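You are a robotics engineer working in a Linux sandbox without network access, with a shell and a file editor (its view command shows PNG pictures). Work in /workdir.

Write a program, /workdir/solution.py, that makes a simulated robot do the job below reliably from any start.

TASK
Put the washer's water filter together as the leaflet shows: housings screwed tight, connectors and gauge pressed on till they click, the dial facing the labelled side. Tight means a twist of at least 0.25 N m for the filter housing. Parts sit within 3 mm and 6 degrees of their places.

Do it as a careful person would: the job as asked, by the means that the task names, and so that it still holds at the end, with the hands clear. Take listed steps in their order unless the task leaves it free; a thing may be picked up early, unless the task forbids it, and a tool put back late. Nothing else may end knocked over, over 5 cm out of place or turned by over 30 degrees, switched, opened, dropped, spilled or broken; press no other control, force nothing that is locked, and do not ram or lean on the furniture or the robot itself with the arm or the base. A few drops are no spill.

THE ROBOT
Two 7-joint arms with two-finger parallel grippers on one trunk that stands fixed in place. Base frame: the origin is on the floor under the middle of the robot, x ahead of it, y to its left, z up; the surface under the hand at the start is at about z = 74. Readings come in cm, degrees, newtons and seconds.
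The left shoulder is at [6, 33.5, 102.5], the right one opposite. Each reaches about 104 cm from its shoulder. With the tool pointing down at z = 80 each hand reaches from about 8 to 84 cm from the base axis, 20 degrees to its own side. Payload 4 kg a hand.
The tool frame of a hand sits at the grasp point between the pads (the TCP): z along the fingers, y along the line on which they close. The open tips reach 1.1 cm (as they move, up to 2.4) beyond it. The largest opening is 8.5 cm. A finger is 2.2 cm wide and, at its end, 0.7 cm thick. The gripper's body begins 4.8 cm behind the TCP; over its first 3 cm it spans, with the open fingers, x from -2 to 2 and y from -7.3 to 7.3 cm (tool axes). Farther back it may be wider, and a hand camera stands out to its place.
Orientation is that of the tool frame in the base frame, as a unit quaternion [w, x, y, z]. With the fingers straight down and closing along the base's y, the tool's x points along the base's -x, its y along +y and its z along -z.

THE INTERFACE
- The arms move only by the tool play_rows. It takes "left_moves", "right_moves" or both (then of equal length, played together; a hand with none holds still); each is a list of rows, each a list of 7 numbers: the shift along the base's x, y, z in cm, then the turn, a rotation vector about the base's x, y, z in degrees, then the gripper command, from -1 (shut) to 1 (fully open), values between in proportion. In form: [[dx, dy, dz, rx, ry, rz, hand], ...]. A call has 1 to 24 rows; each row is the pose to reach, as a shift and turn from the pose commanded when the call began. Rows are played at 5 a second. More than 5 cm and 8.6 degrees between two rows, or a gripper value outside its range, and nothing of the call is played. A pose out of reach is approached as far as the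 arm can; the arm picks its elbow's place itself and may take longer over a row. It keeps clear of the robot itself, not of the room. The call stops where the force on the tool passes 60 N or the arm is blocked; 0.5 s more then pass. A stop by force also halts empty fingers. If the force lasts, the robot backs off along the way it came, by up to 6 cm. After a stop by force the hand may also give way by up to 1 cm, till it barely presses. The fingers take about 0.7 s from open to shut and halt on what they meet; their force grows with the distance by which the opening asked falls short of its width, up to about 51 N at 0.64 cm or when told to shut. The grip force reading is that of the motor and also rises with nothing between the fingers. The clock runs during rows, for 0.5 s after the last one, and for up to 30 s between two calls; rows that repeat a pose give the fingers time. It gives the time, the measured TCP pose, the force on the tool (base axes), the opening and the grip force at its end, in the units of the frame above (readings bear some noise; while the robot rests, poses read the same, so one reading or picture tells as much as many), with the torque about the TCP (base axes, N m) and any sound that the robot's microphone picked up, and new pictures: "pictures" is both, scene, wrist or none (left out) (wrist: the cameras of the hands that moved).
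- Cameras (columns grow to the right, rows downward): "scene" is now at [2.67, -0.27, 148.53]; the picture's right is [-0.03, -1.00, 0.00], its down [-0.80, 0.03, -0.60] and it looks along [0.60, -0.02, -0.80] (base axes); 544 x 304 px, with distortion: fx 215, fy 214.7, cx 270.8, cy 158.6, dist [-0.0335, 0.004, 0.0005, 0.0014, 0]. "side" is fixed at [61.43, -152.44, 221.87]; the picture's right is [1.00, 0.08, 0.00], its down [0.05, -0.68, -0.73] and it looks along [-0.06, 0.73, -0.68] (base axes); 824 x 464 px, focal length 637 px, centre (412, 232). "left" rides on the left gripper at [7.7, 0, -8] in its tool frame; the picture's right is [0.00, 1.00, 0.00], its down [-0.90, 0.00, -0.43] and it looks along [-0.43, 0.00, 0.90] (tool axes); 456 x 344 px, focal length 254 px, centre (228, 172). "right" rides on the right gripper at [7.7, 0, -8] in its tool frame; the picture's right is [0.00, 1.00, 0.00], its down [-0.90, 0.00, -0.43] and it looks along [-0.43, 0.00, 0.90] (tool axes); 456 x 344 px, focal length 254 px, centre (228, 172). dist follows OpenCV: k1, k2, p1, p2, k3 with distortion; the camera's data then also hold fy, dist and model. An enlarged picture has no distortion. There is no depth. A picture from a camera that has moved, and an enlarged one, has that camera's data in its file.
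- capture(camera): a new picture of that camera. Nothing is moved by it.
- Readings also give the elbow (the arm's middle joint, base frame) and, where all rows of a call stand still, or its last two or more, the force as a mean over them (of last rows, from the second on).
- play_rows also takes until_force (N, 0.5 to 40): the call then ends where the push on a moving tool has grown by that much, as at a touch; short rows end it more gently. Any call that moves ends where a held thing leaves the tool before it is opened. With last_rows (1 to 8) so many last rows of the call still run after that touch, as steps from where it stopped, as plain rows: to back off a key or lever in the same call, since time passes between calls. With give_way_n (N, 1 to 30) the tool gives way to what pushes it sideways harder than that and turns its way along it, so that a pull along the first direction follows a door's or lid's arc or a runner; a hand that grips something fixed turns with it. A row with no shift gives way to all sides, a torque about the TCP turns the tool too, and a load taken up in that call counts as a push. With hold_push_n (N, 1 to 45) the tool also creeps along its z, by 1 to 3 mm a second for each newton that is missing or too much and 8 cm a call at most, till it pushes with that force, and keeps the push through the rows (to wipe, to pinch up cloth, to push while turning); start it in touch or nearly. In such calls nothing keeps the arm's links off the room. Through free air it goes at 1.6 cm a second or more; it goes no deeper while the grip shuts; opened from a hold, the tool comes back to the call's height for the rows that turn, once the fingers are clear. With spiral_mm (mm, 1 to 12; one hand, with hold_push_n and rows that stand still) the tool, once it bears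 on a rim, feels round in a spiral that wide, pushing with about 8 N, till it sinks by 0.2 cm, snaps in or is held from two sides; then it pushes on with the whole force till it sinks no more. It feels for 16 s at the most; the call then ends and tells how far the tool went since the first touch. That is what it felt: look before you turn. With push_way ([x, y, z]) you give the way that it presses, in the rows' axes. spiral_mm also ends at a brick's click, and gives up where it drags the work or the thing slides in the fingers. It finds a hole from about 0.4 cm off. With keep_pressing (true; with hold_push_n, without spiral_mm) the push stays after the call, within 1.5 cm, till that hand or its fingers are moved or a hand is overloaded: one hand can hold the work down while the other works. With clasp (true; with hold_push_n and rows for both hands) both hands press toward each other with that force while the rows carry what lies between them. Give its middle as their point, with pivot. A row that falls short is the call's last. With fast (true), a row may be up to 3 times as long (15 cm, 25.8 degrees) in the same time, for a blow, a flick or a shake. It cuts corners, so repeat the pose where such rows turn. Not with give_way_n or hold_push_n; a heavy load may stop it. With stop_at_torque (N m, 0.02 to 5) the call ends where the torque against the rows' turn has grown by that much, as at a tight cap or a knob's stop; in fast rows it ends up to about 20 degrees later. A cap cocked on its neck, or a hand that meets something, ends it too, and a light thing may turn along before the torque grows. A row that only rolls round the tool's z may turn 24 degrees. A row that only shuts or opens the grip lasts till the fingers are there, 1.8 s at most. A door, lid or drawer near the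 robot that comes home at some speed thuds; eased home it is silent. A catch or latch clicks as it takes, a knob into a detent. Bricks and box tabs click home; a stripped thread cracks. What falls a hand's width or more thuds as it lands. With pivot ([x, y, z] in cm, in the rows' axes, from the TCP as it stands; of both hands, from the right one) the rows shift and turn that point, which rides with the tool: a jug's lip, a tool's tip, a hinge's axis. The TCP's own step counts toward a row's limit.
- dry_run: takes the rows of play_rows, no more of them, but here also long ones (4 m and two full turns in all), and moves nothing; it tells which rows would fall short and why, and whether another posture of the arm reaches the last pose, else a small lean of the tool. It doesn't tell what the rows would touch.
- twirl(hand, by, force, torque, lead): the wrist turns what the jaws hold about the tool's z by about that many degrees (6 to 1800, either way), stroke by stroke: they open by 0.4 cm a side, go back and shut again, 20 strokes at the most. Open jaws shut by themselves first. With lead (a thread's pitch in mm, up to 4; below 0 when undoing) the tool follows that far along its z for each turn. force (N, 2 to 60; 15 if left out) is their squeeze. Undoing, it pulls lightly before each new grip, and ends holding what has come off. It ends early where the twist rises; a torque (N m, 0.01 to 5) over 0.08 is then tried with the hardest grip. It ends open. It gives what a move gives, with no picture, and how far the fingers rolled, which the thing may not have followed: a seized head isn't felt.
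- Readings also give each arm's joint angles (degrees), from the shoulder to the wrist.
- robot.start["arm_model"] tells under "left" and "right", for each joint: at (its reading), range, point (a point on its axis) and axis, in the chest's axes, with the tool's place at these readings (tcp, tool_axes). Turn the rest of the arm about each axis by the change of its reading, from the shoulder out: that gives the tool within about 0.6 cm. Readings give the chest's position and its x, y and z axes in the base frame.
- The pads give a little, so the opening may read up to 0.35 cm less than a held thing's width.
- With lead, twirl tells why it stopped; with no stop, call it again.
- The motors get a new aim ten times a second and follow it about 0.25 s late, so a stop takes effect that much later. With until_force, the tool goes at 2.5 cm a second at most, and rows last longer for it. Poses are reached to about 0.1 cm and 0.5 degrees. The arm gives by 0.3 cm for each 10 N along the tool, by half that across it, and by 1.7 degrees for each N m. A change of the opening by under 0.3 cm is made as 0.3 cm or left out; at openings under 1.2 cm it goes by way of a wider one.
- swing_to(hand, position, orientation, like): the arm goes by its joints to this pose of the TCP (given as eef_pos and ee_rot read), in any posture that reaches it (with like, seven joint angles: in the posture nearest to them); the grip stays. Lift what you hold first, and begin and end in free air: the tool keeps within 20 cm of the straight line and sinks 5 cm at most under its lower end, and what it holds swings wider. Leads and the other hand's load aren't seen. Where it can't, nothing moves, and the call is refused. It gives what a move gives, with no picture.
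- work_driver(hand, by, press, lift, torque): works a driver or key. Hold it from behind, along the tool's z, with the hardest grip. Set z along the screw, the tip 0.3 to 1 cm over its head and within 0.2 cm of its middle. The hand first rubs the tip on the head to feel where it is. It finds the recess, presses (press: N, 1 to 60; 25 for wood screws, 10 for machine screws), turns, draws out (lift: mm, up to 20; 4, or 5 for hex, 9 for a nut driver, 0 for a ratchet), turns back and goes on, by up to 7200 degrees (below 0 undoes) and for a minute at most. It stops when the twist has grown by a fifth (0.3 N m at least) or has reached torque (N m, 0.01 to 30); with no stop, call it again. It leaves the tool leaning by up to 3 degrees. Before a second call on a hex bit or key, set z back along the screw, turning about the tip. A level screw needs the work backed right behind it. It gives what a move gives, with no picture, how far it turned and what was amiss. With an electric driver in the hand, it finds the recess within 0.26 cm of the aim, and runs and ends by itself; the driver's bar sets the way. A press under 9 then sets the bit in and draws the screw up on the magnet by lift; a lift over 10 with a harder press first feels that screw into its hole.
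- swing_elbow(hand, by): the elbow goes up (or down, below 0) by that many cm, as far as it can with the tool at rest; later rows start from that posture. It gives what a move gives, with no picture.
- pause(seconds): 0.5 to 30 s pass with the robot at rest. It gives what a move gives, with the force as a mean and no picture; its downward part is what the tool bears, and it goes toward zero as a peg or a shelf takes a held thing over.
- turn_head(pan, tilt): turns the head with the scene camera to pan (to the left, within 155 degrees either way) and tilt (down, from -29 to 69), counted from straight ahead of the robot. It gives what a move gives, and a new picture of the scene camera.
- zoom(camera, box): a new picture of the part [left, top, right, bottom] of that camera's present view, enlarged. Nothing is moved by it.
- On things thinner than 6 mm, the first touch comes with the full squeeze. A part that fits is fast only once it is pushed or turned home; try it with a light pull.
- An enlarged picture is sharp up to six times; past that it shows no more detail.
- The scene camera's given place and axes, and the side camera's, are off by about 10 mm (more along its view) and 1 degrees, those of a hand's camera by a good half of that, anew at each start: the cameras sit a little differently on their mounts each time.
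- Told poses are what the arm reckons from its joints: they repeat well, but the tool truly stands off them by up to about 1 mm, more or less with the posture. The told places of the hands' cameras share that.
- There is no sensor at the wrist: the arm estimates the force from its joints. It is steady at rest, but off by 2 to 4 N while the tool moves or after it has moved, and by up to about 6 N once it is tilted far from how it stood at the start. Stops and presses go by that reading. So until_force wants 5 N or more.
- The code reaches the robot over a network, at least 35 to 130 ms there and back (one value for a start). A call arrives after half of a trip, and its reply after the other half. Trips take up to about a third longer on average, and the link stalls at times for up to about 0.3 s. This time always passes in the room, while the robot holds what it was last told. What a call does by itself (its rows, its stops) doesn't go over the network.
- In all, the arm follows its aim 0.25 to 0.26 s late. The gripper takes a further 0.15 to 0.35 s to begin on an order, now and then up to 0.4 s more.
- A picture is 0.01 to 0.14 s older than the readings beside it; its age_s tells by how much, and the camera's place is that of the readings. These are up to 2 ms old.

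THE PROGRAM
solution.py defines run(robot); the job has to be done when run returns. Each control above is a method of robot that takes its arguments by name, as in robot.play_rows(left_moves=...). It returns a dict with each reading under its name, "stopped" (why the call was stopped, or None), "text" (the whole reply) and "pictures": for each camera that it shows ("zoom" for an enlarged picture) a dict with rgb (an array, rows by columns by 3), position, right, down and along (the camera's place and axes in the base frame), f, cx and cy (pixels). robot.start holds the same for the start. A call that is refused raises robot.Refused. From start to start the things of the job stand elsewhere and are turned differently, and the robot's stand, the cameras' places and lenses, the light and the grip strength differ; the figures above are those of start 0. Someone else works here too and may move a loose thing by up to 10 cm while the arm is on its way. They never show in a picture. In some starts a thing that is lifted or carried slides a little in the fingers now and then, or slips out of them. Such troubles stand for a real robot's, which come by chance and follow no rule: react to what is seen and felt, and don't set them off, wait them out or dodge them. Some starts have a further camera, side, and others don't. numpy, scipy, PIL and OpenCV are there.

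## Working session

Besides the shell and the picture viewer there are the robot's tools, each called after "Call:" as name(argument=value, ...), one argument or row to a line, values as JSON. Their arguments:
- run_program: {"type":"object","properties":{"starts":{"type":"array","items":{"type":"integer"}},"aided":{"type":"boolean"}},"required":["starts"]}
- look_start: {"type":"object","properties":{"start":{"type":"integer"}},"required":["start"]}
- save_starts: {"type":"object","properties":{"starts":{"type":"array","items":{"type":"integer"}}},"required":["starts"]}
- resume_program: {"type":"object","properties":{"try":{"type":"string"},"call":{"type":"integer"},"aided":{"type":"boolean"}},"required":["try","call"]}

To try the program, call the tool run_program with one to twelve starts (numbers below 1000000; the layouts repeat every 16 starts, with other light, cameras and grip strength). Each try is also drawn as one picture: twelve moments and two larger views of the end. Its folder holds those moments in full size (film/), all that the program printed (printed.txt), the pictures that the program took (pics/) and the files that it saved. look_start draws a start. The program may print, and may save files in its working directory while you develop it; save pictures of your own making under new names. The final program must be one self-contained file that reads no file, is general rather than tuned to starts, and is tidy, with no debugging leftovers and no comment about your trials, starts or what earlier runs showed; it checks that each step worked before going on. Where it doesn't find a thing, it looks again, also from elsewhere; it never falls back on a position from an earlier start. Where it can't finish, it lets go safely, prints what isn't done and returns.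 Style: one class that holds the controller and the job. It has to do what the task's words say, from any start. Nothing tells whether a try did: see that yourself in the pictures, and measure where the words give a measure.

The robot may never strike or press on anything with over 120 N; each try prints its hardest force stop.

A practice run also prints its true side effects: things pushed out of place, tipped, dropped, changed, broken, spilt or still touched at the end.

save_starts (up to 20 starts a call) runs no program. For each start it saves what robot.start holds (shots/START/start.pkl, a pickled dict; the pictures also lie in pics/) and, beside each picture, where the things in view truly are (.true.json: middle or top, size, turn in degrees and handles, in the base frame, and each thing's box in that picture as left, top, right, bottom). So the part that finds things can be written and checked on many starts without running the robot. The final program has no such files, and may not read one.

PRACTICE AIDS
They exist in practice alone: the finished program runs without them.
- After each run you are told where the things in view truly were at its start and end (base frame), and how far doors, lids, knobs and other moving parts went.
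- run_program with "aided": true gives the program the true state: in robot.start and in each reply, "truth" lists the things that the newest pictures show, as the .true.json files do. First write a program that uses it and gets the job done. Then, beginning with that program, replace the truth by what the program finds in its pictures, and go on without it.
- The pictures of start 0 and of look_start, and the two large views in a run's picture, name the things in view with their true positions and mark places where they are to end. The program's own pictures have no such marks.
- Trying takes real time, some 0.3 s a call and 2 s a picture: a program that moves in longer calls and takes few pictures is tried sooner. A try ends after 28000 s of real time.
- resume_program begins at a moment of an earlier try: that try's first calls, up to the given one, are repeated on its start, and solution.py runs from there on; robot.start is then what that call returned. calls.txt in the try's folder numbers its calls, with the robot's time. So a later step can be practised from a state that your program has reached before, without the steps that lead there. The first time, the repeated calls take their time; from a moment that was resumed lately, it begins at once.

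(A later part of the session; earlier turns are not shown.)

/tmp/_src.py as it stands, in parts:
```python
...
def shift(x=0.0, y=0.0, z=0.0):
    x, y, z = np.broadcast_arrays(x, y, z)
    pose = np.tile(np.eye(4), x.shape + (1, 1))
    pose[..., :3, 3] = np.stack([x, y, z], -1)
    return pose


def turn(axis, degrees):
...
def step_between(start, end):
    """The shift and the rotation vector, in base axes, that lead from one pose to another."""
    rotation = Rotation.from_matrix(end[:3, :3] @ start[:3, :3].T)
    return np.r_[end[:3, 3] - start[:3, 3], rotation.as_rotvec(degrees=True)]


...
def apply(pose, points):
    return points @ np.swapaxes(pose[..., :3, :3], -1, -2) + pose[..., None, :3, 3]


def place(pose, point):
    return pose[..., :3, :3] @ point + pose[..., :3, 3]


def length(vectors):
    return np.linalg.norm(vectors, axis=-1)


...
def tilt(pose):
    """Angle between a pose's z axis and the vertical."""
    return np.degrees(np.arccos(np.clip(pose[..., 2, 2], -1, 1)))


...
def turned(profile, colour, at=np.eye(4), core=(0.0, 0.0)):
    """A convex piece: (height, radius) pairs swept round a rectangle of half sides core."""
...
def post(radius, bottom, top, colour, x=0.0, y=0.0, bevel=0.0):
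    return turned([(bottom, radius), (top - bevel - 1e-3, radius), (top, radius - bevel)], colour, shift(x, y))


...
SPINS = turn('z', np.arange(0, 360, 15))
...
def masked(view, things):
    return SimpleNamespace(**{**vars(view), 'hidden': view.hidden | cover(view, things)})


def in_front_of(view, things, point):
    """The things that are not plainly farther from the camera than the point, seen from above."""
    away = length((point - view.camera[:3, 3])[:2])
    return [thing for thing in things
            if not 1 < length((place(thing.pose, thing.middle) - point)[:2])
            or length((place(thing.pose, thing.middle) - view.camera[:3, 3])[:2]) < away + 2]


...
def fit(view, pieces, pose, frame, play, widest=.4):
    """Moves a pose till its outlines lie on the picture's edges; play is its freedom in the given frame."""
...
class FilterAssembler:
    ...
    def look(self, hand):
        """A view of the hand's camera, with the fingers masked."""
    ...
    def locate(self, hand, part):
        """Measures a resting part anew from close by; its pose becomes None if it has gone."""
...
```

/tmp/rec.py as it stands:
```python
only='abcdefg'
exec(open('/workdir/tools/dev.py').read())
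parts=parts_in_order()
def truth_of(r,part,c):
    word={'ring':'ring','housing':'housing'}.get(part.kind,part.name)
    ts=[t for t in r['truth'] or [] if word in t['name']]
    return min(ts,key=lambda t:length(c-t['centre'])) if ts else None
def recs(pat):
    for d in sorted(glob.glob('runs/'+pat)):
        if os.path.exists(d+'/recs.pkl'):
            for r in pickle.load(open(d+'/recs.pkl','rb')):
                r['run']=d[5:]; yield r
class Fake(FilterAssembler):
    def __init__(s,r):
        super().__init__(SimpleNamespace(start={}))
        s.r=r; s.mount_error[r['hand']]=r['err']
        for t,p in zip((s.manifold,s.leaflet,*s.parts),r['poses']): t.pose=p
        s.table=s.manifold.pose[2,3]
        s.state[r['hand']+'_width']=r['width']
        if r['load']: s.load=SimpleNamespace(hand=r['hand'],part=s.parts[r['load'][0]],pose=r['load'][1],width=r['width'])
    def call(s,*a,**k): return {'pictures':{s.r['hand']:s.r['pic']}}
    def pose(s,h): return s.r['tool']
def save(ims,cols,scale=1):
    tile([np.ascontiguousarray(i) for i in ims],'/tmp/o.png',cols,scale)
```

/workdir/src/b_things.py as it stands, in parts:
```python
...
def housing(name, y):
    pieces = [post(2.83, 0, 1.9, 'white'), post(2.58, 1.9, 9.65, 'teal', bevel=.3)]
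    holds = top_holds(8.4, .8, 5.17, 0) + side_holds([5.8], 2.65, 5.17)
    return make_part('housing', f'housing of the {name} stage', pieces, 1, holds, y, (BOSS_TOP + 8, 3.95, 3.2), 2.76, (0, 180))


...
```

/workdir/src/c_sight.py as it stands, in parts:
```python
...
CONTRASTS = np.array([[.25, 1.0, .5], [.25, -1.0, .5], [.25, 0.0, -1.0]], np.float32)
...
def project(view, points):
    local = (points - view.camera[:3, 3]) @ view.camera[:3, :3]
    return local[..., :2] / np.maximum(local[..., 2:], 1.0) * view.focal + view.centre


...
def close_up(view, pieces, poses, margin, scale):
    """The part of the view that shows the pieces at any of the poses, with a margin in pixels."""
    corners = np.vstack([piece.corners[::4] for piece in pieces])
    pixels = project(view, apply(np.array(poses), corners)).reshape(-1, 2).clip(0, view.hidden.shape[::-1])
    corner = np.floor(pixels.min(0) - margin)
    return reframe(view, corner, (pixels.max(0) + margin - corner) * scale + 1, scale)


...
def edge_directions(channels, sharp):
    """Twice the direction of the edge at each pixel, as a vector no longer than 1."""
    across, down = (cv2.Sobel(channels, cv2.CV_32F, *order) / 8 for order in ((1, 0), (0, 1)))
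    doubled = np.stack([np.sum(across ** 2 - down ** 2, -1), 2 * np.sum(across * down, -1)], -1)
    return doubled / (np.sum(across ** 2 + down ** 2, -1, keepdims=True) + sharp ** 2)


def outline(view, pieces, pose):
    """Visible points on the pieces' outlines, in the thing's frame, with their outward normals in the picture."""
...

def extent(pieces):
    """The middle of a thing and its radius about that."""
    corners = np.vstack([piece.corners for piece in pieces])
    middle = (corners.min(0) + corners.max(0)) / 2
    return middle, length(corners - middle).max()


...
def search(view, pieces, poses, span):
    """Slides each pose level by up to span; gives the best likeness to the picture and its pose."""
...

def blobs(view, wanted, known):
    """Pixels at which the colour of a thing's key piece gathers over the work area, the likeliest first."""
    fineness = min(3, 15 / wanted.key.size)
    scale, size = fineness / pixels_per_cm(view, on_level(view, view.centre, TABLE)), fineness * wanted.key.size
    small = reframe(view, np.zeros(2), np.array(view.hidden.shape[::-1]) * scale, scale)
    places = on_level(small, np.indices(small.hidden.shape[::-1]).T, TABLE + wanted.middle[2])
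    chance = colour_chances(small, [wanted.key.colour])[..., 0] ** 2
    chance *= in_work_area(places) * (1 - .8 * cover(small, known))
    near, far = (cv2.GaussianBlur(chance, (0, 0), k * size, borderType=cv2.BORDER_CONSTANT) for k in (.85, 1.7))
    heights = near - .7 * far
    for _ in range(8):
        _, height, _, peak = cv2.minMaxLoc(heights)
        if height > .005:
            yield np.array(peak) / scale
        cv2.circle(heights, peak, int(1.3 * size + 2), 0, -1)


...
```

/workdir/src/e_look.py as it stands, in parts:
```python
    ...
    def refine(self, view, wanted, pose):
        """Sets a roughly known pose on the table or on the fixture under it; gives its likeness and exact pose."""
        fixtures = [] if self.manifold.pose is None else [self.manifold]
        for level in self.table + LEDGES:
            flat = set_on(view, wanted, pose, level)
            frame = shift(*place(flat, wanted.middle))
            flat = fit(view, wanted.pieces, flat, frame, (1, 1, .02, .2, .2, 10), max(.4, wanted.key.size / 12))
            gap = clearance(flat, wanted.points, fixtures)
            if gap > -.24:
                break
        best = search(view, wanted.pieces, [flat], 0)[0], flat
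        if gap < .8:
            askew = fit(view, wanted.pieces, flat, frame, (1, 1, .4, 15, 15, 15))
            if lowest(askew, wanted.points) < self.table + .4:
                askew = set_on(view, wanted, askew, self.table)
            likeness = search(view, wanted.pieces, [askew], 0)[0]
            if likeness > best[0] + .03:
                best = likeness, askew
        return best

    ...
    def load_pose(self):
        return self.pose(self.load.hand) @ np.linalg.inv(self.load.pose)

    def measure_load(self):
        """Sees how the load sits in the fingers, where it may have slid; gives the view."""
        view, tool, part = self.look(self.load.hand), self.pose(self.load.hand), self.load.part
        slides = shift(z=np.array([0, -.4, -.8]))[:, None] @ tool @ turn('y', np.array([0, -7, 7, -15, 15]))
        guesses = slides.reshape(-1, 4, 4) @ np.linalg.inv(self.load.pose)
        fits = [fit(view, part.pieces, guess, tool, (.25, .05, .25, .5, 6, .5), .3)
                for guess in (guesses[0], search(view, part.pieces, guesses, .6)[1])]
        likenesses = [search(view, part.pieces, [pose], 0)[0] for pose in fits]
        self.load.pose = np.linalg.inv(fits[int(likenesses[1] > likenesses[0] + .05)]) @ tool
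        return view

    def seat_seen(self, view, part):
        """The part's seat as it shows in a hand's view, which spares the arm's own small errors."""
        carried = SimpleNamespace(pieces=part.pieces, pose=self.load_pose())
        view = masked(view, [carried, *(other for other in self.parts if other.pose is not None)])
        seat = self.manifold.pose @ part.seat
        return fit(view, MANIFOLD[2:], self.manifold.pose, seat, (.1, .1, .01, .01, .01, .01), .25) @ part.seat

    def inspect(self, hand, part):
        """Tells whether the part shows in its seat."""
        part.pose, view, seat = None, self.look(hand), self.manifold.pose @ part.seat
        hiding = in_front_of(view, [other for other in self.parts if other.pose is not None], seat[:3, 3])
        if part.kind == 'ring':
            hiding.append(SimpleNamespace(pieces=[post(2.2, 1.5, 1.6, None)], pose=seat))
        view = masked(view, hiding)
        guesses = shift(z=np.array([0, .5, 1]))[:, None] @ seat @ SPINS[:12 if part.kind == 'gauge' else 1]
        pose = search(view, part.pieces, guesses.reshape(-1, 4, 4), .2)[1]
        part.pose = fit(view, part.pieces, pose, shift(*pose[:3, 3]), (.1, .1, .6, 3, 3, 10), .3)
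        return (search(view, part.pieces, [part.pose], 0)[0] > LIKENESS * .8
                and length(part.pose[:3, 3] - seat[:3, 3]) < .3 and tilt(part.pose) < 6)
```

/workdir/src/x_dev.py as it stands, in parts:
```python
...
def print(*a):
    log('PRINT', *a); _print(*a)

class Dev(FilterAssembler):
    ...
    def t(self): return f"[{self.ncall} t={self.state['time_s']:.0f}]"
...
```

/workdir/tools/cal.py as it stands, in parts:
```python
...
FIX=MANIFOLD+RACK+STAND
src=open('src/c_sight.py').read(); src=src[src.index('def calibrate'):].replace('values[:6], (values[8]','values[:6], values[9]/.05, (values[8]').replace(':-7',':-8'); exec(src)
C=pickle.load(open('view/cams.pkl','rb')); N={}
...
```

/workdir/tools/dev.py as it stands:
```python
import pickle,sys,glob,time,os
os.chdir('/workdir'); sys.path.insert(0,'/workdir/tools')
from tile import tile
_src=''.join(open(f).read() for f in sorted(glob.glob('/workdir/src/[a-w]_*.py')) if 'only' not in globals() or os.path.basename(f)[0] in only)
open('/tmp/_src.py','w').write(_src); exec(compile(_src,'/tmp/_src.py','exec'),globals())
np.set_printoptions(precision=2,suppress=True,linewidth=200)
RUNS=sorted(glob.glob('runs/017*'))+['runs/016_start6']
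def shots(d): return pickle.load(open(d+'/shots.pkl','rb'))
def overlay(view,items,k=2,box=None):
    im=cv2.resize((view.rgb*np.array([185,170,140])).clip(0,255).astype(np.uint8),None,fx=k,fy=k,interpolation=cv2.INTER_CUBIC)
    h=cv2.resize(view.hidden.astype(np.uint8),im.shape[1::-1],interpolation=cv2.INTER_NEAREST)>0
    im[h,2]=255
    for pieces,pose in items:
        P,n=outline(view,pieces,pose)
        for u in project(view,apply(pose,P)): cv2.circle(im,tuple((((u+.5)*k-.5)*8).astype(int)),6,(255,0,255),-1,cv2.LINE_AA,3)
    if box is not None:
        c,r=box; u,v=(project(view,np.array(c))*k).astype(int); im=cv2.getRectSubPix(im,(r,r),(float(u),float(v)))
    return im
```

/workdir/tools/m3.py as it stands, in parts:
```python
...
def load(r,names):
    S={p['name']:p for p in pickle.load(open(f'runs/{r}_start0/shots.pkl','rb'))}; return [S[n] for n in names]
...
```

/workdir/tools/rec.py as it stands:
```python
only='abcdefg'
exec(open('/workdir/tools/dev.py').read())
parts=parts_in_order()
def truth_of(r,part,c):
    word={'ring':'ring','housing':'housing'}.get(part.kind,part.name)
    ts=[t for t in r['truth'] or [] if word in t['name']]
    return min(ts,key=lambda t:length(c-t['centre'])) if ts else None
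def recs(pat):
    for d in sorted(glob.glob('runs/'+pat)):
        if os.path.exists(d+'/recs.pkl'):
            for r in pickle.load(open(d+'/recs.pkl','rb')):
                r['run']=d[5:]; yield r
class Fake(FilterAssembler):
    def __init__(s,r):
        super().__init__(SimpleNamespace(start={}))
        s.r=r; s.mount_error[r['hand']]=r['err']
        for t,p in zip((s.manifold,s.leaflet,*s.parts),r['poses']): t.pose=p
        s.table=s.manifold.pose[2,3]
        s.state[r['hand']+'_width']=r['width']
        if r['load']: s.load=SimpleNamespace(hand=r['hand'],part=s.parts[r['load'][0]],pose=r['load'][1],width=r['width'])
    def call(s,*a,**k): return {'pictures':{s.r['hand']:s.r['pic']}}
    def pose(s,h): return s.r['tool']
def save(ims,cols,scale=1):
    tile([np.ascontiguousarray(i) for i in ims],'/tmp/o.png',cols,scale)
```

```bash
cd /workdir
cat > /tmp/l.py <<'E'
exec(open('/workdir/tools/rec.py').read())
ims=[]
for r in recs('019_*'):
    if r['tag']=='inspect gauge' and r['call'] in (400,416,430,442,459) :
        f=Fake(r); g=f.parts[-1]; v=f.look(r['hand']); t=truth_of(r,g,np.zeros(3)); print(r['run'],r['call'],t)
        ims.append(overlay(v,[],3,(place(f.manifold.pose@g.seat,(0,0,4)),400)))
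for r in recs('019_start1'):
    if r['tag']=='locate gauge' and r['call'] in (385,428,400):
        f=Fake(r); g=f.parts[-1]; v=f.look(r['hand']); ims.append(overlay(v,[],1))
print([ (r['call'],r['tag']) for r in recs('019_start8') if 'gauge' in r['tag']][:12])
save(ims,4,.9)
E
python /tmp/l.py
```

```text
019_start1 459 {'name': 'pressure gauge', 'centre': [56.0, -12.2, 80.1], 'size': [4.2, 2.0, 6.7], 'yaw': 90.0, 'tilt': 0, 'foot_top_z': [76.7, 83.4]}
019_start8 416 {'name': 'pressure gauge', 'centre': [61.0, -17.2, 80.1], 'size': [4.2, 2.0, 6.7], 'yaw': 90.0, 'tilt': 0, 'foot_top_z': [76.7, 83.4]}
019_start8 430 {'name': 'pressure gauge', 'centre': [61.0, -17.2, 80.1], 'size': [4.2, 2.0, 6.7], 'yaw': -70.0, 'tilt': 0, 'foot_top_z': [76.7, 83.4]}
[(382, 'locate gauge'), (389, 'load gauge'), (400, 'load gauge'), (401, 'inspect gauge'), (402, 'inspect gauge'), (416, 'inspect gauge'), (417, 'inspect gauge'), (418, 'inspect gauge'), (430, 'inspect gauge'), (431, 'inspect gauge'), (432, 'inspect gauge'), (447, 'inspect gauge')]
```

View /tmp/o.png

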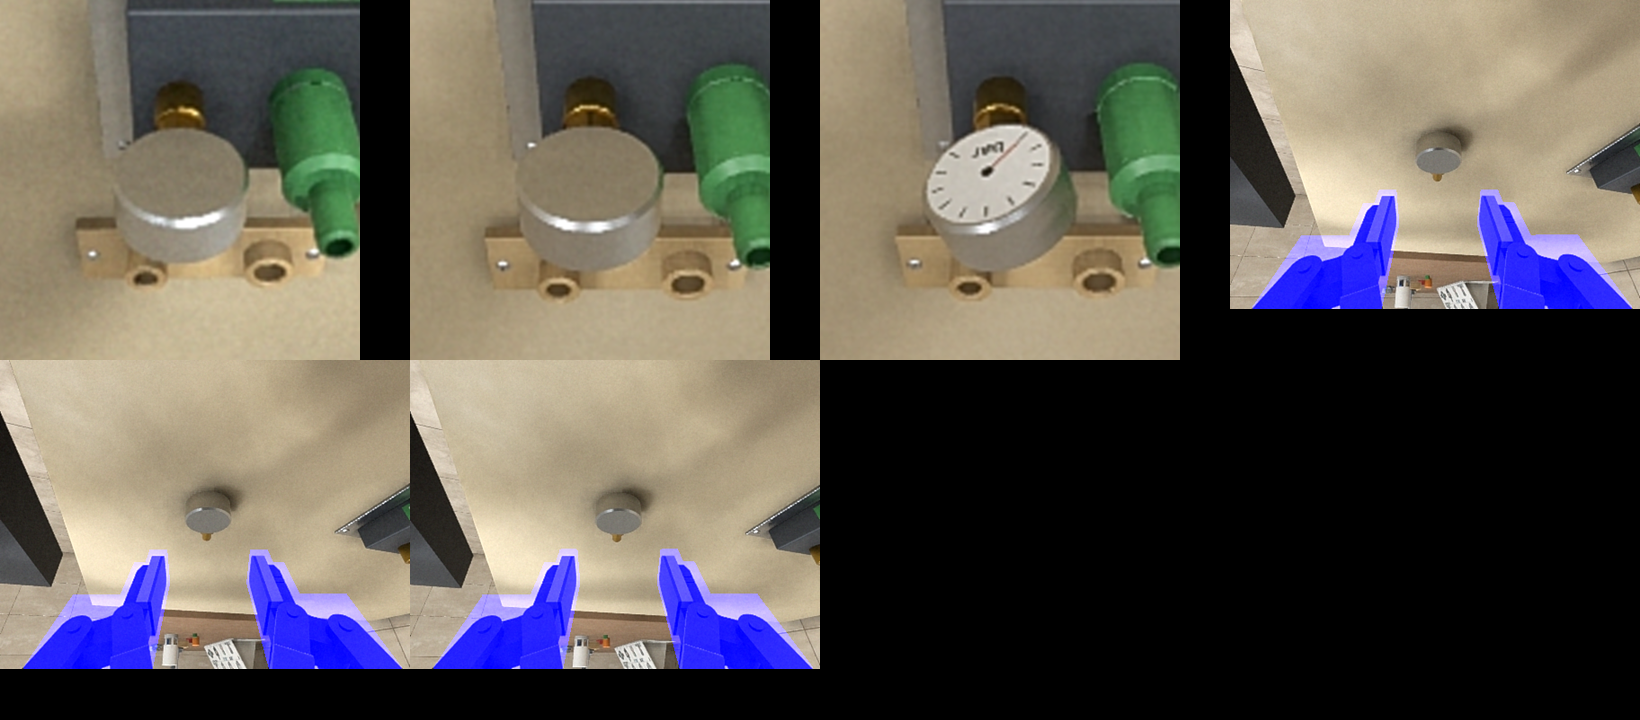

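```bash
cd /workdir; python - <<'E'
p='src/c_sight.py'; s=open(p).read()
new='''def agreement(view, pieces, pose):
    """The share of the pieces' outline along which the picture has an edge."""
    view = close_up(view, pieces, [pose], 8, 1)
    points, normals = outline(view, pieces, pose)
    if len(points) < 12:
        return 0.0
    places = project(view, apply(pose, points))[:, None] + normals[:, None] * np.array([[-.7], [0], [.7]])
    edges = cv2.remap(edge_directions(view.rgb @ CONTRASTS, .015), places.astype(np.float32), None, cv2.INTER_LINEAR)
    doubled = np.c_[normals[:, 0] ** 2 - normals[:, 1] ** 2, 2 * normals.prod(1)]
    return np.mean(np.sum(edges * doubled[:, None], -1).max(1).clip(0, 1) ** 2)


def extent('''
s=s.replace("def extent(",new,1); open(p,'w').write(s)
E
cat > /tmp/l.py <<'E'
exec(open('/workdir/tools/rec.py').read())
import collections
out=collections.defaultdict(list)
for r in recs('019_*'):
    if r['tag'].startswith('locate') and not r['load']:
        f=Fake(r); part=[p for p in f.parts if p.name==r['tag'][7:]][0]
        if part.pose is None: continue
        log=[]
        ref=f.refine
        def refine(view,w,pose):
            l,p=ref(view,w,pose); c=place(p,w.middle); t=truth_of(r,w,c)
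            log.append((l,agreement(view,w.pieces,p),length(c-t['centre']) if t else 99)); return l,p
        f.refine=refine
        SURE_LIKENESS=9
        f.locate(r['hand'],part)
        for l,a,e in log: out[part.kind if part.kind!='cartridge' else part.name,e<.5].append((round(l,2),round(a,2)))
for k in sorted(out):
    v=np.array(out[k]); s=v.sum(1)
    print(k,len(v),'like',v[:,0].min(),v[:,0].max(),'agree',v[:,1].min(),v[:,1].max(),'sum',round(s.min(),2),round(s.max(),2))
E
time python /tmp/l.py
```

```text
('carbon cartridge', np.False_) 19 like 0.34 0.96 agree 0.26 0.71 sum 0.61 1.67
('carbon cartridge', np.True_) 21 like 0.95 1.03 agree 0.88 0.92 sum 1.84 1.95
('connector', np.False_) 1 like 0.3 0.3 agree 0.32 0.32 sum 0.62 0.62
('connector', np.True_) 70 like 0.91 1.08 agree 0.76 0.88 sum 1.72 1.95
('gauge', np.False_) 64 like 0.11 0.76 agree 0.1 0.44 sum 0.31 1.11
('gauge', np.True_) 12 like 0.5 0.91 agree 0.56 0.75 sum 1.08 1.64
('housing', np.False_) 95 like -0.04 0.96 agree 0.02 0.82 sum -0.02 1.65
('housing', np.True_) 234 like 0.44 0.95 agree 0.26 0.84 sum 0.7 1.79
('resin cartridge', np.False_) 3 like 0.32 0.37 agree 0.21 0.54 sum 0.58 0.86
('resin cartridge', np.True_) 22 like 0.88 0.96 agree 0.87 0.93 sum 1.76 1.89
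('ring', np.False_) 5 like 0.44 0.69 agree 0.49 0.67 sum 0.93 1.36
('ring', np.True_) 122 like 0.48 1.1 agree 0.54 0.97 sum 1.02 2.07
('sediment cartridge', np.False_) 12 like 0.32 0.57 agree 0.12 0.65 sum 0.47 1.19
('sediment cartridge', np.True_) 19 like 0.67 1.0 agree 0.27 0.8 sum 0.98 1.8
('strainer', np.True_) 14 like 0.92 0.98 agree 0.72 0.88 sum 1.64 1.86
real	1m47.448s
user	1m47.508s
sys	0m0.084s
```

```bash
cd /workdir; cat /tmp/h.py; ls view; cat /tmp/h4.py | head -40
```

```text
only='abcde'
exec(open('/workdir/tools/dev.py').read())
out=[]
V=pickle.load(open('view/heads.pkl','rb'))
class D(FilterAssembler):
    def refine(self,view,wanted,pose):
        r=super().refine(view,wanted,pose); self.scores.setdefault(wanted.name[:3]+wanted.name[-9:-6],[]).append(round(float(r[0]),2)); return r
F={}
for d in RUNS:
    v,M,truth,err=V[d]; s=shots(d)[7]
    A=D(SimpleNamespace(start={})); A.scores={}
    if len(sys.argv)>1: A.parts[-1].pieces[2].colour=None
    t1=time.time()
    A.manifold.pose=M
    A.leaflet.pose=A.find(make_view(s,camera_pose(s)@err,A.known()),A.leaflet); t2=time.time()
    A.spot_parts(v); t3=time.time()
    print(d,'times',round(t2-t1,1),round(t3-t2,1),'leaflet',None if A.leaflet.pose is None else step_between(np.eye(4),A.leaflet.pose))
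    res=[]
    for p in A.parts:
        if p.pose is None: res.append(p.name+' MISSING'); continue
        c=apply(p.pose,p.middle[None])[0]
        word={'ring':'ring','housing':'housing'}.get(p.kind,p.name)
        cand=[t for t in truth if word in t['name']]
        if not cand: res.append(p.name+' notruth'); continue
        t=min(cand,key=lambda t:length(c-t['centre']))
        e=c-t['centre']
        if length(e)>.4: res.append(f'{p.name} {e}')
    print('   ',res); print('   ',{k:x for k,x in A.scores.items() if len(x)>1 or x[0]<.85})
    F[d]=[t.pose for t in (A.manifold,A.leaflet,*A.parts)]
    v.hidden[:]=False
    out.append(overlay(v,[(t.pieces,t.pose) for t in A.known()[1:]],1))
pickle.dump(F,open('view/found.pkl','wb'))
tile(out[:6],'view/a.png',2,.6);tile(out[6:],'view/b.png',2,.6)
P.pkl
P2.pkl
a.png
b.png
cams.pkl
cams2.pkl
found.pkl
heads.pkl
pos.pkl
stat.pkl
only='abcde'
exec(open('/workdir/tools/dev.py').read())
V=pickle.load(open('view/heads.pkl','rb')); F=pickle.load(open('view/found.pkl','rb')); C=pickle.load(open('view/cams2.pkl','rb'))
class D(FilterAssembler):
    def refine(self,view,wanted,pose):
        r=super().refine(view,wanted,pose); self.scores.append(round(float(r[0]),2)); return r
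out=[];E={}
for d in RUNS:
    S=shots(d); A=D(SimpleNamespace(start={}))
    for t,p in zip((A.manifold,A.leaflet,*A.parts),F[d]): t.pose=p
    for s in S:
        if s['name']!='full': continue
        t=s['target']; h=s['cam']; A.scores=[]
        p=min(A.parts,key=lambda p:length(place(p.pose,p.middle)-t['centre']))
        own=SimpleNamespace(pieces=fingers(s[h+'_width']),pose=s[h+'_pose'])
        v=make_view(s,camera_pose(s)@C[d,h][0],[own]+A.known()); v.hidden=cover(v,[own])
        exp=p.pose; p.pose=None; t0=time.time()
        v.hidden|=cover(v,[q for q in A.parts if q.pose is not None])
        p.pose=A.find(v,p,exp)
        if p.pose is None: print(d,p.name,'MISSING',A.scores); p.pose=exp; continue
        e=place(p.pose,p.middle)-t['centre']; E.setdefault(p.kind,[]).append(np.r_[e,A.scores[0],time.time()-t0])
        if length(e)>.2 or len(A.scores)>1 or abs(tilt(p.pose)-t['tilt'])>2 or (p.kind=='strainer' and t['tilt']>0):
            print(d,p.name,e,A.scores,round(tilt(p.pose)),t['tilt'],p.pose[:3,2]); out.append(overlay(v,[(p.pieces,p.pose)],3,(t['centre'],330)))
for k,e in E.items(): print(k,np.mean(e,0),np.std(e,0))
tile(out,'view/a.png',4,1)
```

```bash
cd /workdir; python - <<'E'
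p='src/c_sight.py'; s=open(p).read()
s=s.replace('''def blobs(''','''def rating(view, pieces, pose):
    """How well the picture bears out a pose, in colours and in edges; about 0.9 where it is plain to see."""
    return (search(view, pieces, [pose], 0)[0] + agreement(view, pieces, pose)) / 2


def blobs(''',1); open(p,'w').write(s)
p='src/e_look.py'; s=open(p).read()
s=s.replace("best = search(view, wanted.pieces, [flat], 0)[0], flat","best = rating(view, wanted.pieces, flat), flat")
s=s.replace("likeness = search(view, wanted.pieces, [askew], 0)[0]","likeness = rating(view, wanted.pieces, askew)")
open(p,'w').write(s)
E
sed -i 's/x\[0\]<.85/x[0]<.7/' /tmp/h.py; cp /tmp/h.py tools/heads.py; python /tmp/h.py 2>&1 | cut -c1-330
```

```text
runs/017_start16 times 0.3 4.4 leaflet [77.15 -3.1  74.13 -0.5  -0.46  9.65]
    []
    {'gau': [0.69, 0.38, 0.69, 0.69, 0.44, 0.69, 0.38, 0.69, 0.69, 0.44]}
runs/017_start17 times 0.3 4.2 leaflet [79.3  13.38 74.15 -0.41 -0.44 15.48]
    []
    {'gau': [0.65, 0.65, 0.42, 0.65, 0.65, 0.42]}
runs/017_start18 times 0.3 5.1 leaflet [88.02 -4.33 74.17  0.54 -0.25 -9.74]
    []
    {'strst': [0.63, 0.61, 0.63, 0.61], 'gau': [0.71, 0.41, 0.48, 0.48, 0.71, 0.41, 0.48, 0.48]}
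runs/017_start19 times 0.3 2.3 leaflet [81.59  1.04 74.14 -0.2  -0.32  4.51]
    []
    {}
runs/017_start20 times 0.3 5.3 leaflet [79.96 12.08 74.15  0.63 -0.33 -1.97]
    ['gauge [-0.62  0.04  0.65]']
    {'strst': [0.58, 0.56, 0.59, 0.58, 0.56, 0.59], 'gau': [0.63, 0.48, 0.45, 0.5, 0.33, 0.63, 0.48, 0.45, 0.41, 0.39, 0.5, 0.33, 0.62]}
runs/017_start23 times 0.3 2.2 leaflet [84.65 -1.89 74.17 -0.36 -0.27  3.62]
    []
    {'sedcar': [0.36, 0.89]}
runs/017_start24 times 0.3 4.3 leaflet [86.47 -6.67 74.18 -0.3  -0.22 -0.84]
    []
    {'gau': [0.64, 0.5, 0.43, 0.41, 0.5, 0.64, 0.64, 0.64, 0.5, 0.43, 0.41, 0.5, 0.35, 0.64, 0.64]}
runs/017_start25 times 0.3 2.7 leaflet [86.36  2.06 74.15  0.24 -0.22 -6.9 ]
    []
    {}
runs/017_start26 times 0.3 4.3 leaflet [87.77  6.02 74.15 -0.09 -0.18  8.15]
    []
    {'gau': [0.69, 0.69, 0.45, 0.45, 0.46, 0.69, 0.69, 0.69, 0.45, 0.45, 0.46, 0.34, 0.35, 0.69]}
runs/017_start28 times 0.3 4.3 leaflet [81.62 -1.75 74.16 -0.01 -0.32 -1.63]
    []
    {'gau': [0.7, 0.42, 0.41, 0.43, 0.7, 0.7, 0.27, 0.42, 0.41, 0.43, 0.7]}
runs/017_start29 times 0.3 4.3 leaflet [86.09  2.45 74.16  0.14 -0.16 -2.  ]
    []
    {'gau': [0.6, 0.45, 0.41, 0.45, 0.6, 0.6, 0.6, 0.45, 0.41, 0.45, 0.19, 0.6, 0.42, 0.6]}
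runs/017_start31 times 0.3 4.6 leaflet [88.21 -5.93 74.15 -0.26 -0.23  7.03]
    []
    {'gau': [0.69, 0.69, 0.52, 0.52, 0.45, 0.69, 0.69, 0.52, 0.52, 0.45]}
runs/016_start6 times 0.3 2.1 leaflet [82.02  0.84 74.16  0.11 -0.31 -0.14]
    []
    {}
```

```bash
cd /workdir; python - <<'E'
p='src/e_look.py'; s=open(p).read()
a=s.index("    def measure_load(self):"); b=s.index("    def seat_seen(")
s=s[:a]+'''    def measure_load(self):
        """Sees how the load sits in the fingers, where it may have slid or swung; gives the view."""
        view, tool, part = self.look(self.load.hand), self.pose(self.load.hand), self.load.part
        held = np.linalg.inv(self.load.pose)
        guesses = [tool @ held]
        for drop in (0, .5, 1, 1.5):
            swung = shift(z=-drop) @ tool @ turn('y', np.arange(-42, 43, 6)) @ held
            guesses += [swung[7], search(view, part.pieces, swung, .4)[1]]
        fits = [fit(view, part.pieces, guess, tool, (.3, .05, .3, .3, 5, .3), .25) for guess in guesses[1:]]
        merits = [agreement(view, part.pieces, pose) - .2 * min(np.abs(apply(pose - guesses[0], part.points)).max(), .5)
                  for pose in fits]
        self.load.pose = np.linalg.inv(fits[np.argmax(merits)]) @ tool
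        return view

'''+s[b:]
open(p,'w').write(s)
E
cat > tools/loads.py <<'E'
exec(open('/workdir/tools/rec.py').read())
import collections
rng=np.random.default_rng(0); E=collections.defaultdict(list); t0=time.time(); n=0
for r in recs(sys.argv[1]):
    if r['tag'].startswith('load') and r['load']:
        f=Fake(r); part=f.load.part; P=f.load_pose(); tool=r['tool']; c=place(P,part.middle); t=truth_of(r,part,c)
        if length(c-t['centre'])>.25 or abs(tilt(P)-t['tilt'])>2.5: continue
        for mode in ('none','slide'):
            dz,ang=(0,0) if mode=='none' else (rng.uniform(.2,1.2),rng.uniform(-12,12))
            f.load.pose=np.linalg.inv(shift(z=dz)@tool@turn('y',ang)@np.linalg.inv(tool)@P)@tool
            f.measure_load(); Q=f.load_pose(); n+=1
            e=length((Q-P)[:2,3]); a=np.degrees(np.arccos(min(1,Q[:3,2]@P[:3,2])))
            E[part.kind,mode].append((e,abs((Q-P)[2,3]),a))
            if e>.35 or a>3.5: print(r['run'],r['call'],part.name,mode,round(dz,1),round(ang),'err',(Q-P)[:3,3],round(a,1))
for k in sorted(E): print(k,len(E[k]),'median',np.median(E[k],0),'max',np.max(E[k],0))
print((time.time()-t0)/n)
E
python tools/loads.py '019_*'
```

```text
019_start1 159 housing of the sediment stage none 0 0 err [-0.7  -0.08  0.12] 6.3
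019_start1 159 housing of the sediment stage slide 0.9 -8 err [-0.7  -0.08  0.13] 6.4
019_start1 255 housing of the resin stage slide 0.2 -9 err [ 0.28  0.23 -0.09] 3.9
019_start1 320 strainer slide 0.8 -3 err [-0.01  1.26  1.04] 15.0
019_start3 157 housing of the sediment stage none 0 0 err [-0.49  0.32  0.13] 6.1
019_start3 157 housing of the sediment stage slide 1.0 -6 err [-0.49  0.32  0.13] 6.1
019_start3 223 housing of the carbon stage slide 1.1 -11 err [ 0.2  -0.54  0.91] 13.6
019_start5 144 housing of the sediment stage slide 0.6 -9 err [-0.65  0.05  0.04] 5.5
019_start5 265 housing of the carbon stage slide 0.8 12 err [ 0.65  0.35 -0.45] 5.0
019_start5 329 housing of the carbon stage slide 0.7 7 err [0.53 0.29 0.19] 5.9
019_start5 339 housing of the carbon stage slide 0.6 6 err [0.58 0.35 0.18] 6.3
019_start5 372 housing of the carbon stage slide 0.9 10 err [0.61 0.16 0.12] 5.7
019_start7 142 housing of the sediment stage slide 0.6 10 err [-0.61 -0.49  0.17] 7.3
019_start7 243 housing of the carbon stage slide 0.9 -12 err [ 0.03  0.63 -0.03] 5.1
019_start7 329 housing of the carbon stage slide 1.1 -10 err [0.5  0.5  0.15] 6.0
019_start7 339 housing of the carbon stage slide 1.0 -10 err [0.45 0.4  0.09] 5.3
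019_start7 382 housing of the carbon stage slide 0.5 -6 err [0.6  0.18 0.19] 6.1
019_start8 127 housing of the sediment stage slide 0.6 8 err [-0.07  0.35 -0.17] 7.5
019_start8 140 housing of the sediment stage slide 0.2 -3 err [-0.14 -0.56  0.09] 5.7
019_start8 199 housing of the carbon stage slide 0.5 5 err [-0.74 -0.    0.06] 6.5
019_start8 254 housing of the resin stage slide 1.1 -11 err [ 0.3  -0.61  0.03] 5.9
019_start8 389 gauge slide 0.5 -8 err [-0.01  0.4  -0.07] 1.9
('cartridge', 'none') 15 median [0.08 0.04 0.21] max [0.14 0.18 1.49]
('cartridge', 'slide') 15 median [0.08 0.04 0.32] max [0.16 0.2  1.48]
('connector', 'none') 9 median [0.05 0.05 0.22] max [0.26 0.1  0.51]
('connector', 'slide') 9 median [0.1  0.12 0.68] max [0.27 0.41 3.23]
('gauge', 'none') 2 median [0.19 0.11 0.66] max [0.31 0.14 0.87]
('gauge', 'slide') 2 median [0.23 0.1  1.22] max [0.4  0.12 1.92]
('housing', 'none') 45 median [0.05 0.05 0.53] max [0.7  0.21 6.33]
('housing', 'slide') 45 median [0.1  0.09 1.81] max [ 0.78  0.91 13.64]
('ring', 'none') 14 median [0.12 0.07 0.81] max [0.21 0.19 2.04]
('ring', 'slide') 14 median [0.11 0.09 1.73] max [0.26 0.27 3.11]
('strainer', 'none') 2 median [0.05 0.05 0.4 ] max [0.06 0.07 0.5 ]
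('strainer', 'slide') 2 median [0.7  0.6  7.62] max [ 1.26  1.04 15.02]
0.26253058307472316
```

```bash
cd /workdir; cat > /tmp/l.py <<'E'
exec(open('/workdir/tools/rec.py').read())
ims=[]
for r in recs('019_*'):
    if (r['run'][4:],r['call']) in [('start8',140),('start1',159),('start3',157)]:
        f=Fake(r); P0=f.load_pose(); v=f.measure_load(); P1=f.load_pose(); pc=f.load.part.pieces
        P0f=fit(v,pc,P0,r['tool'],(.3,.05,.3,.3,5,.3),.25)
        print([round(agreement(v,pc,p),2) for p in (P0,P0f,P1)],[round(search(v,pc,[p],0)[0],2) for p in (P0,P0f,P1)],step_between(P0,P0f))
        v.hidden[:]=False
        ims.append(overlay(v,[],5)[520:1000,880:1400]); ims.append(overlay(v,[(pc,P0)],5)[520:1000,880:1400]); ims.append(overlay(v,[(pc,P1)],5)[520:1000,880:1400])
save(ims,3,.8)
E
python /tmp/l.py
```

```text
[np.float64(0.71), np.float64(0.72), np.float64(0.8)] [0.72, 0.68, 0.86] [ 0.09  0.11 -0.    0.42 -0.98 -0.  ]
[np.float64(0.71), np.float64(0.63), np.float64(0.76)] [0.66, 0.62, 0.79] [ 0.26 -0.14 -0.03 -1.13 -1.74 -0.  ]
[np.float64(0.69), np.float64(0.7), np.float64(0.7)] [0.69, 0.7, 0.7] [ 0.01  0.05  0.06 -0.57  0.15  0.  ]
```

View /tmp/o.png

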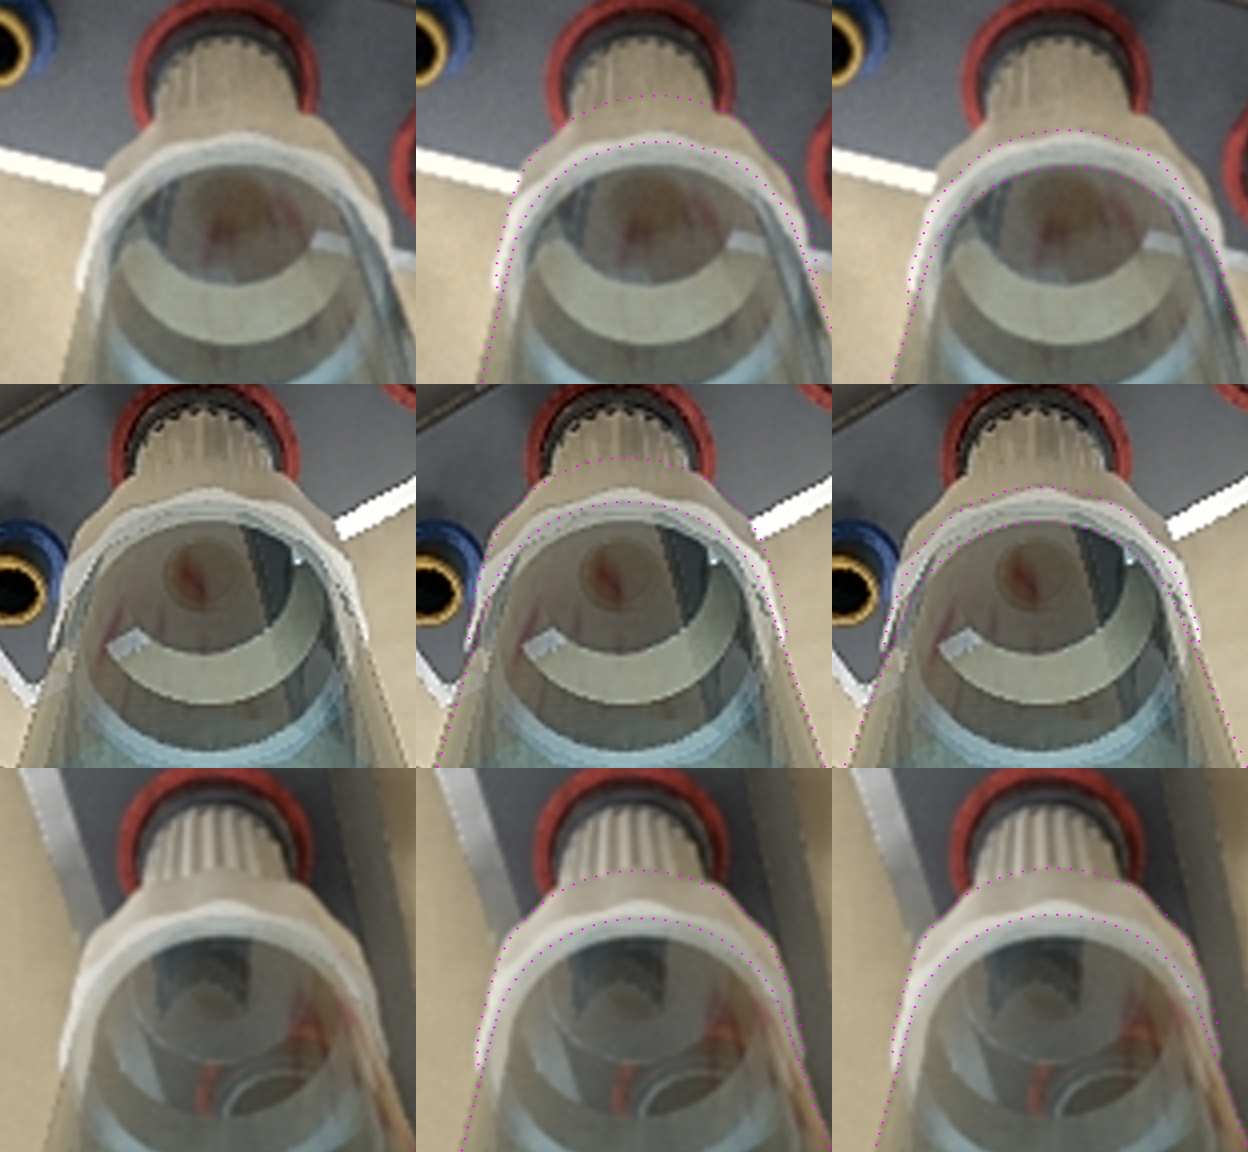

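```bash
cd /workdir; python - <<'E'
p='src/b_things.py'; s=open(p).read()
s=s.replace("""    pieces = [post(2.83, 0, 1.9, 'white'), post(2.58, 1.9, 9.65, 'teal', bevel=.3)]
""","""    pieces = [post(2.83, 0, 1.88, 'white'), turned([(1.9, 2.28), (2.7, 2.58), (9.35, 2.58), (9.65, 2.28)], 'teal'),
              post(2.8, 1.88, 1.9, 'white')]
""")
open(p,'w').write(s)
E
python tools/loads.py '019_*' | grep -v "^('c\|^('r\|^('g"
```

```text
019_start1 85 sediment cartridge slide 0.8 6 err [-0.44  0.89  0.12] 7.4
019_start1 255 housing of the resin stage slide 0.2 -9 err [ 0.28  0.23 -0.09] 3.9
019_start1 320 strainer slide 0.8 -3 err [-0.01  1.26  1.04] 15.0
019_start3 157 housing of the sediment stage slide 1.0 -6 err [-0.54  0.34  0.1 ] 6.2
019_start3 223 housing of the carbon stage slide 1.1 -11 err [ 0.21 -0.62  0.76] 12.6
019_start5 130 housing of the sediment stage slide 0.4 11 err [-0.37  0.73  0.32] 7.7
019_start7 142 housing of the sediment stage slide 0.6 10 err [-0.66 -0.57  0.03] 6.6
019_start8 127 housing of the sediment stage slide 0.6 8 err [-0.1   0.75 -0.08] 8.5
019_start8 199 housing of the carbon stage slide 0.5 5 err [-0.91 -0.04 -0.3 ] 4.3
019_start8 389 gauge slide 0.5 -8 err [-0.01  0.4  -0.07] 1.9
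('housing', 'none') 45 median [0.08 0.04 0.55] max [0.2  0.2  3.18]
('housing', 'slide') 45 median [0.08 0.08 1.18] max [ 0.91  0.76 12.59]
('strainer', 'none') 2 median [0.05 0.05 0.4 ] max [0.06 0.07 0.5 ]
('strainer', 'slide') 2 median [0.7  0.6  7.62] max [ 1.26  1.04 15.02]
0.2637814036731062
```

```bash
cd /workdir; python - <<'E'
p='src/e_look.py'; s=open(p).read()
a=s.index("    def inspect(")
s=s[:a]+'''    def inspect(self, view, part):
        """How well a hand's view shows the part in or just over its seat, and its pose there."""
        seat = self.manifold.pose @ part.seat
        hiding = in_front_of(view, [other for other in self.parts if other.pose is not None and other is not part
                                    and abs(other.pose[1, 3] - seat[1, 3]) > 1], seat[:3, 3])
        if part.kind == 'ring':
            hiding.append(SimpleNamespace(pieces=[post(2.2, 1.6, 1.65, None)], pose=seat))
        view, found = masked(view, hiding), []
        for rise in (0, .4, .8, 1.2, 1.6):
            pose = search(view, part.pieces, shift(z=rise) @ seat @ SPINS[:12 if part.kind == 'gauge' else 1], 0)[1]
            pose = fit(view, part.pieces, pose, shift(*pose[:3, 3]), (.08, .08, .15, 1, 1, 10), .25)
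            found.append((agreement(view, part.pieces, pose) - rise / 20, pose))
        return max(found, key=lambda pair: pair[0])
'''
open(p,'w').write(s)
E
cat > tools/insp.py <<'E'
exec(open('/workdir/tools/rec.py').read())
import collections
E=collections.defaultdict(list)
for r in recs(sys.argv[1]):
    if r['tag'].startswith('inspect'):
        f=Fake(r); k=[p.name for p in f.parts].index(r['tag'][8:]); v=f.look(r['hand'])
        for j,real in [(k,True)]+([(k+3,False)] if k<6 else [(k+1,False)] if k==9 else []):
            part=f.parts[j]; a,P=f.inspect(v,part); seat=f.manifold.pose@part.seat
            t=truth_of(r,part,place(seat,part.middle)); 
            if real and (t is None or length((t['centre']-place(seat,part.middle))[:2])>.5): continue
            dz=P[2,3]-seat[2,3]; tz=t['centre'][2]-place(seat,part.middle)[2] if real else 0
            E[part.kind,real].append((a,search(v,part.pieces,[P],0)[0],dz-tz,length((P-seat)[:2,3]),tilt(P)))
for k in sorted(E): print(k,len(E[k]),'min',np.min(E[k],0),'max',np.max(E[k],0))
E
python tools/insp.py '019_*'
```

```text
('cartridge', False) 17 min [ 0.09  0.12 -0.19  0.03  0.14] max [0.26 0.41 0.   0.19 0.97]
('cartridge', True) 15 min [ 0.74  0.58 -0.24  0.01  0.11] max [0.92 0.88 0.11 0.1  0.64]
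('connector', False) 2 min [ 0.39  0.24 -0.08  0.06  0.73] max [ 0.43  0.3  -0.05  0.08  0.98]
('connector', True) 4 min [0.71 0.9  0.01 0.04 0.18] max [0.76 0.98 0.04 0.07 0.56]
('gauge', True) 46 min [ 0.   -1.   -0.18  0.    0.  ] max [0.73 0.92 0.   0.08 0.96]
('housing', False) 15 min [ 0.39  0.11 -0.08  0.    0.2 ] max [0.52 0.44 0.45 0.09 1.47]
('housing', True) 9 min [ 0.68  0.51 -0.2   0.02  0.11] max [0.74 0.79 0.04 0.08 0.75]
('ring', True) 17 min [ 0.94  0.76 -0.05  0.02  0.01] max [0.97 0.88 0.15 0.16 0.25]
('strainer', True) 2 min [0.8  0.94 0.01 0.01 0.11] max [0.86 1.01 0.02 0.03 0.21]
```

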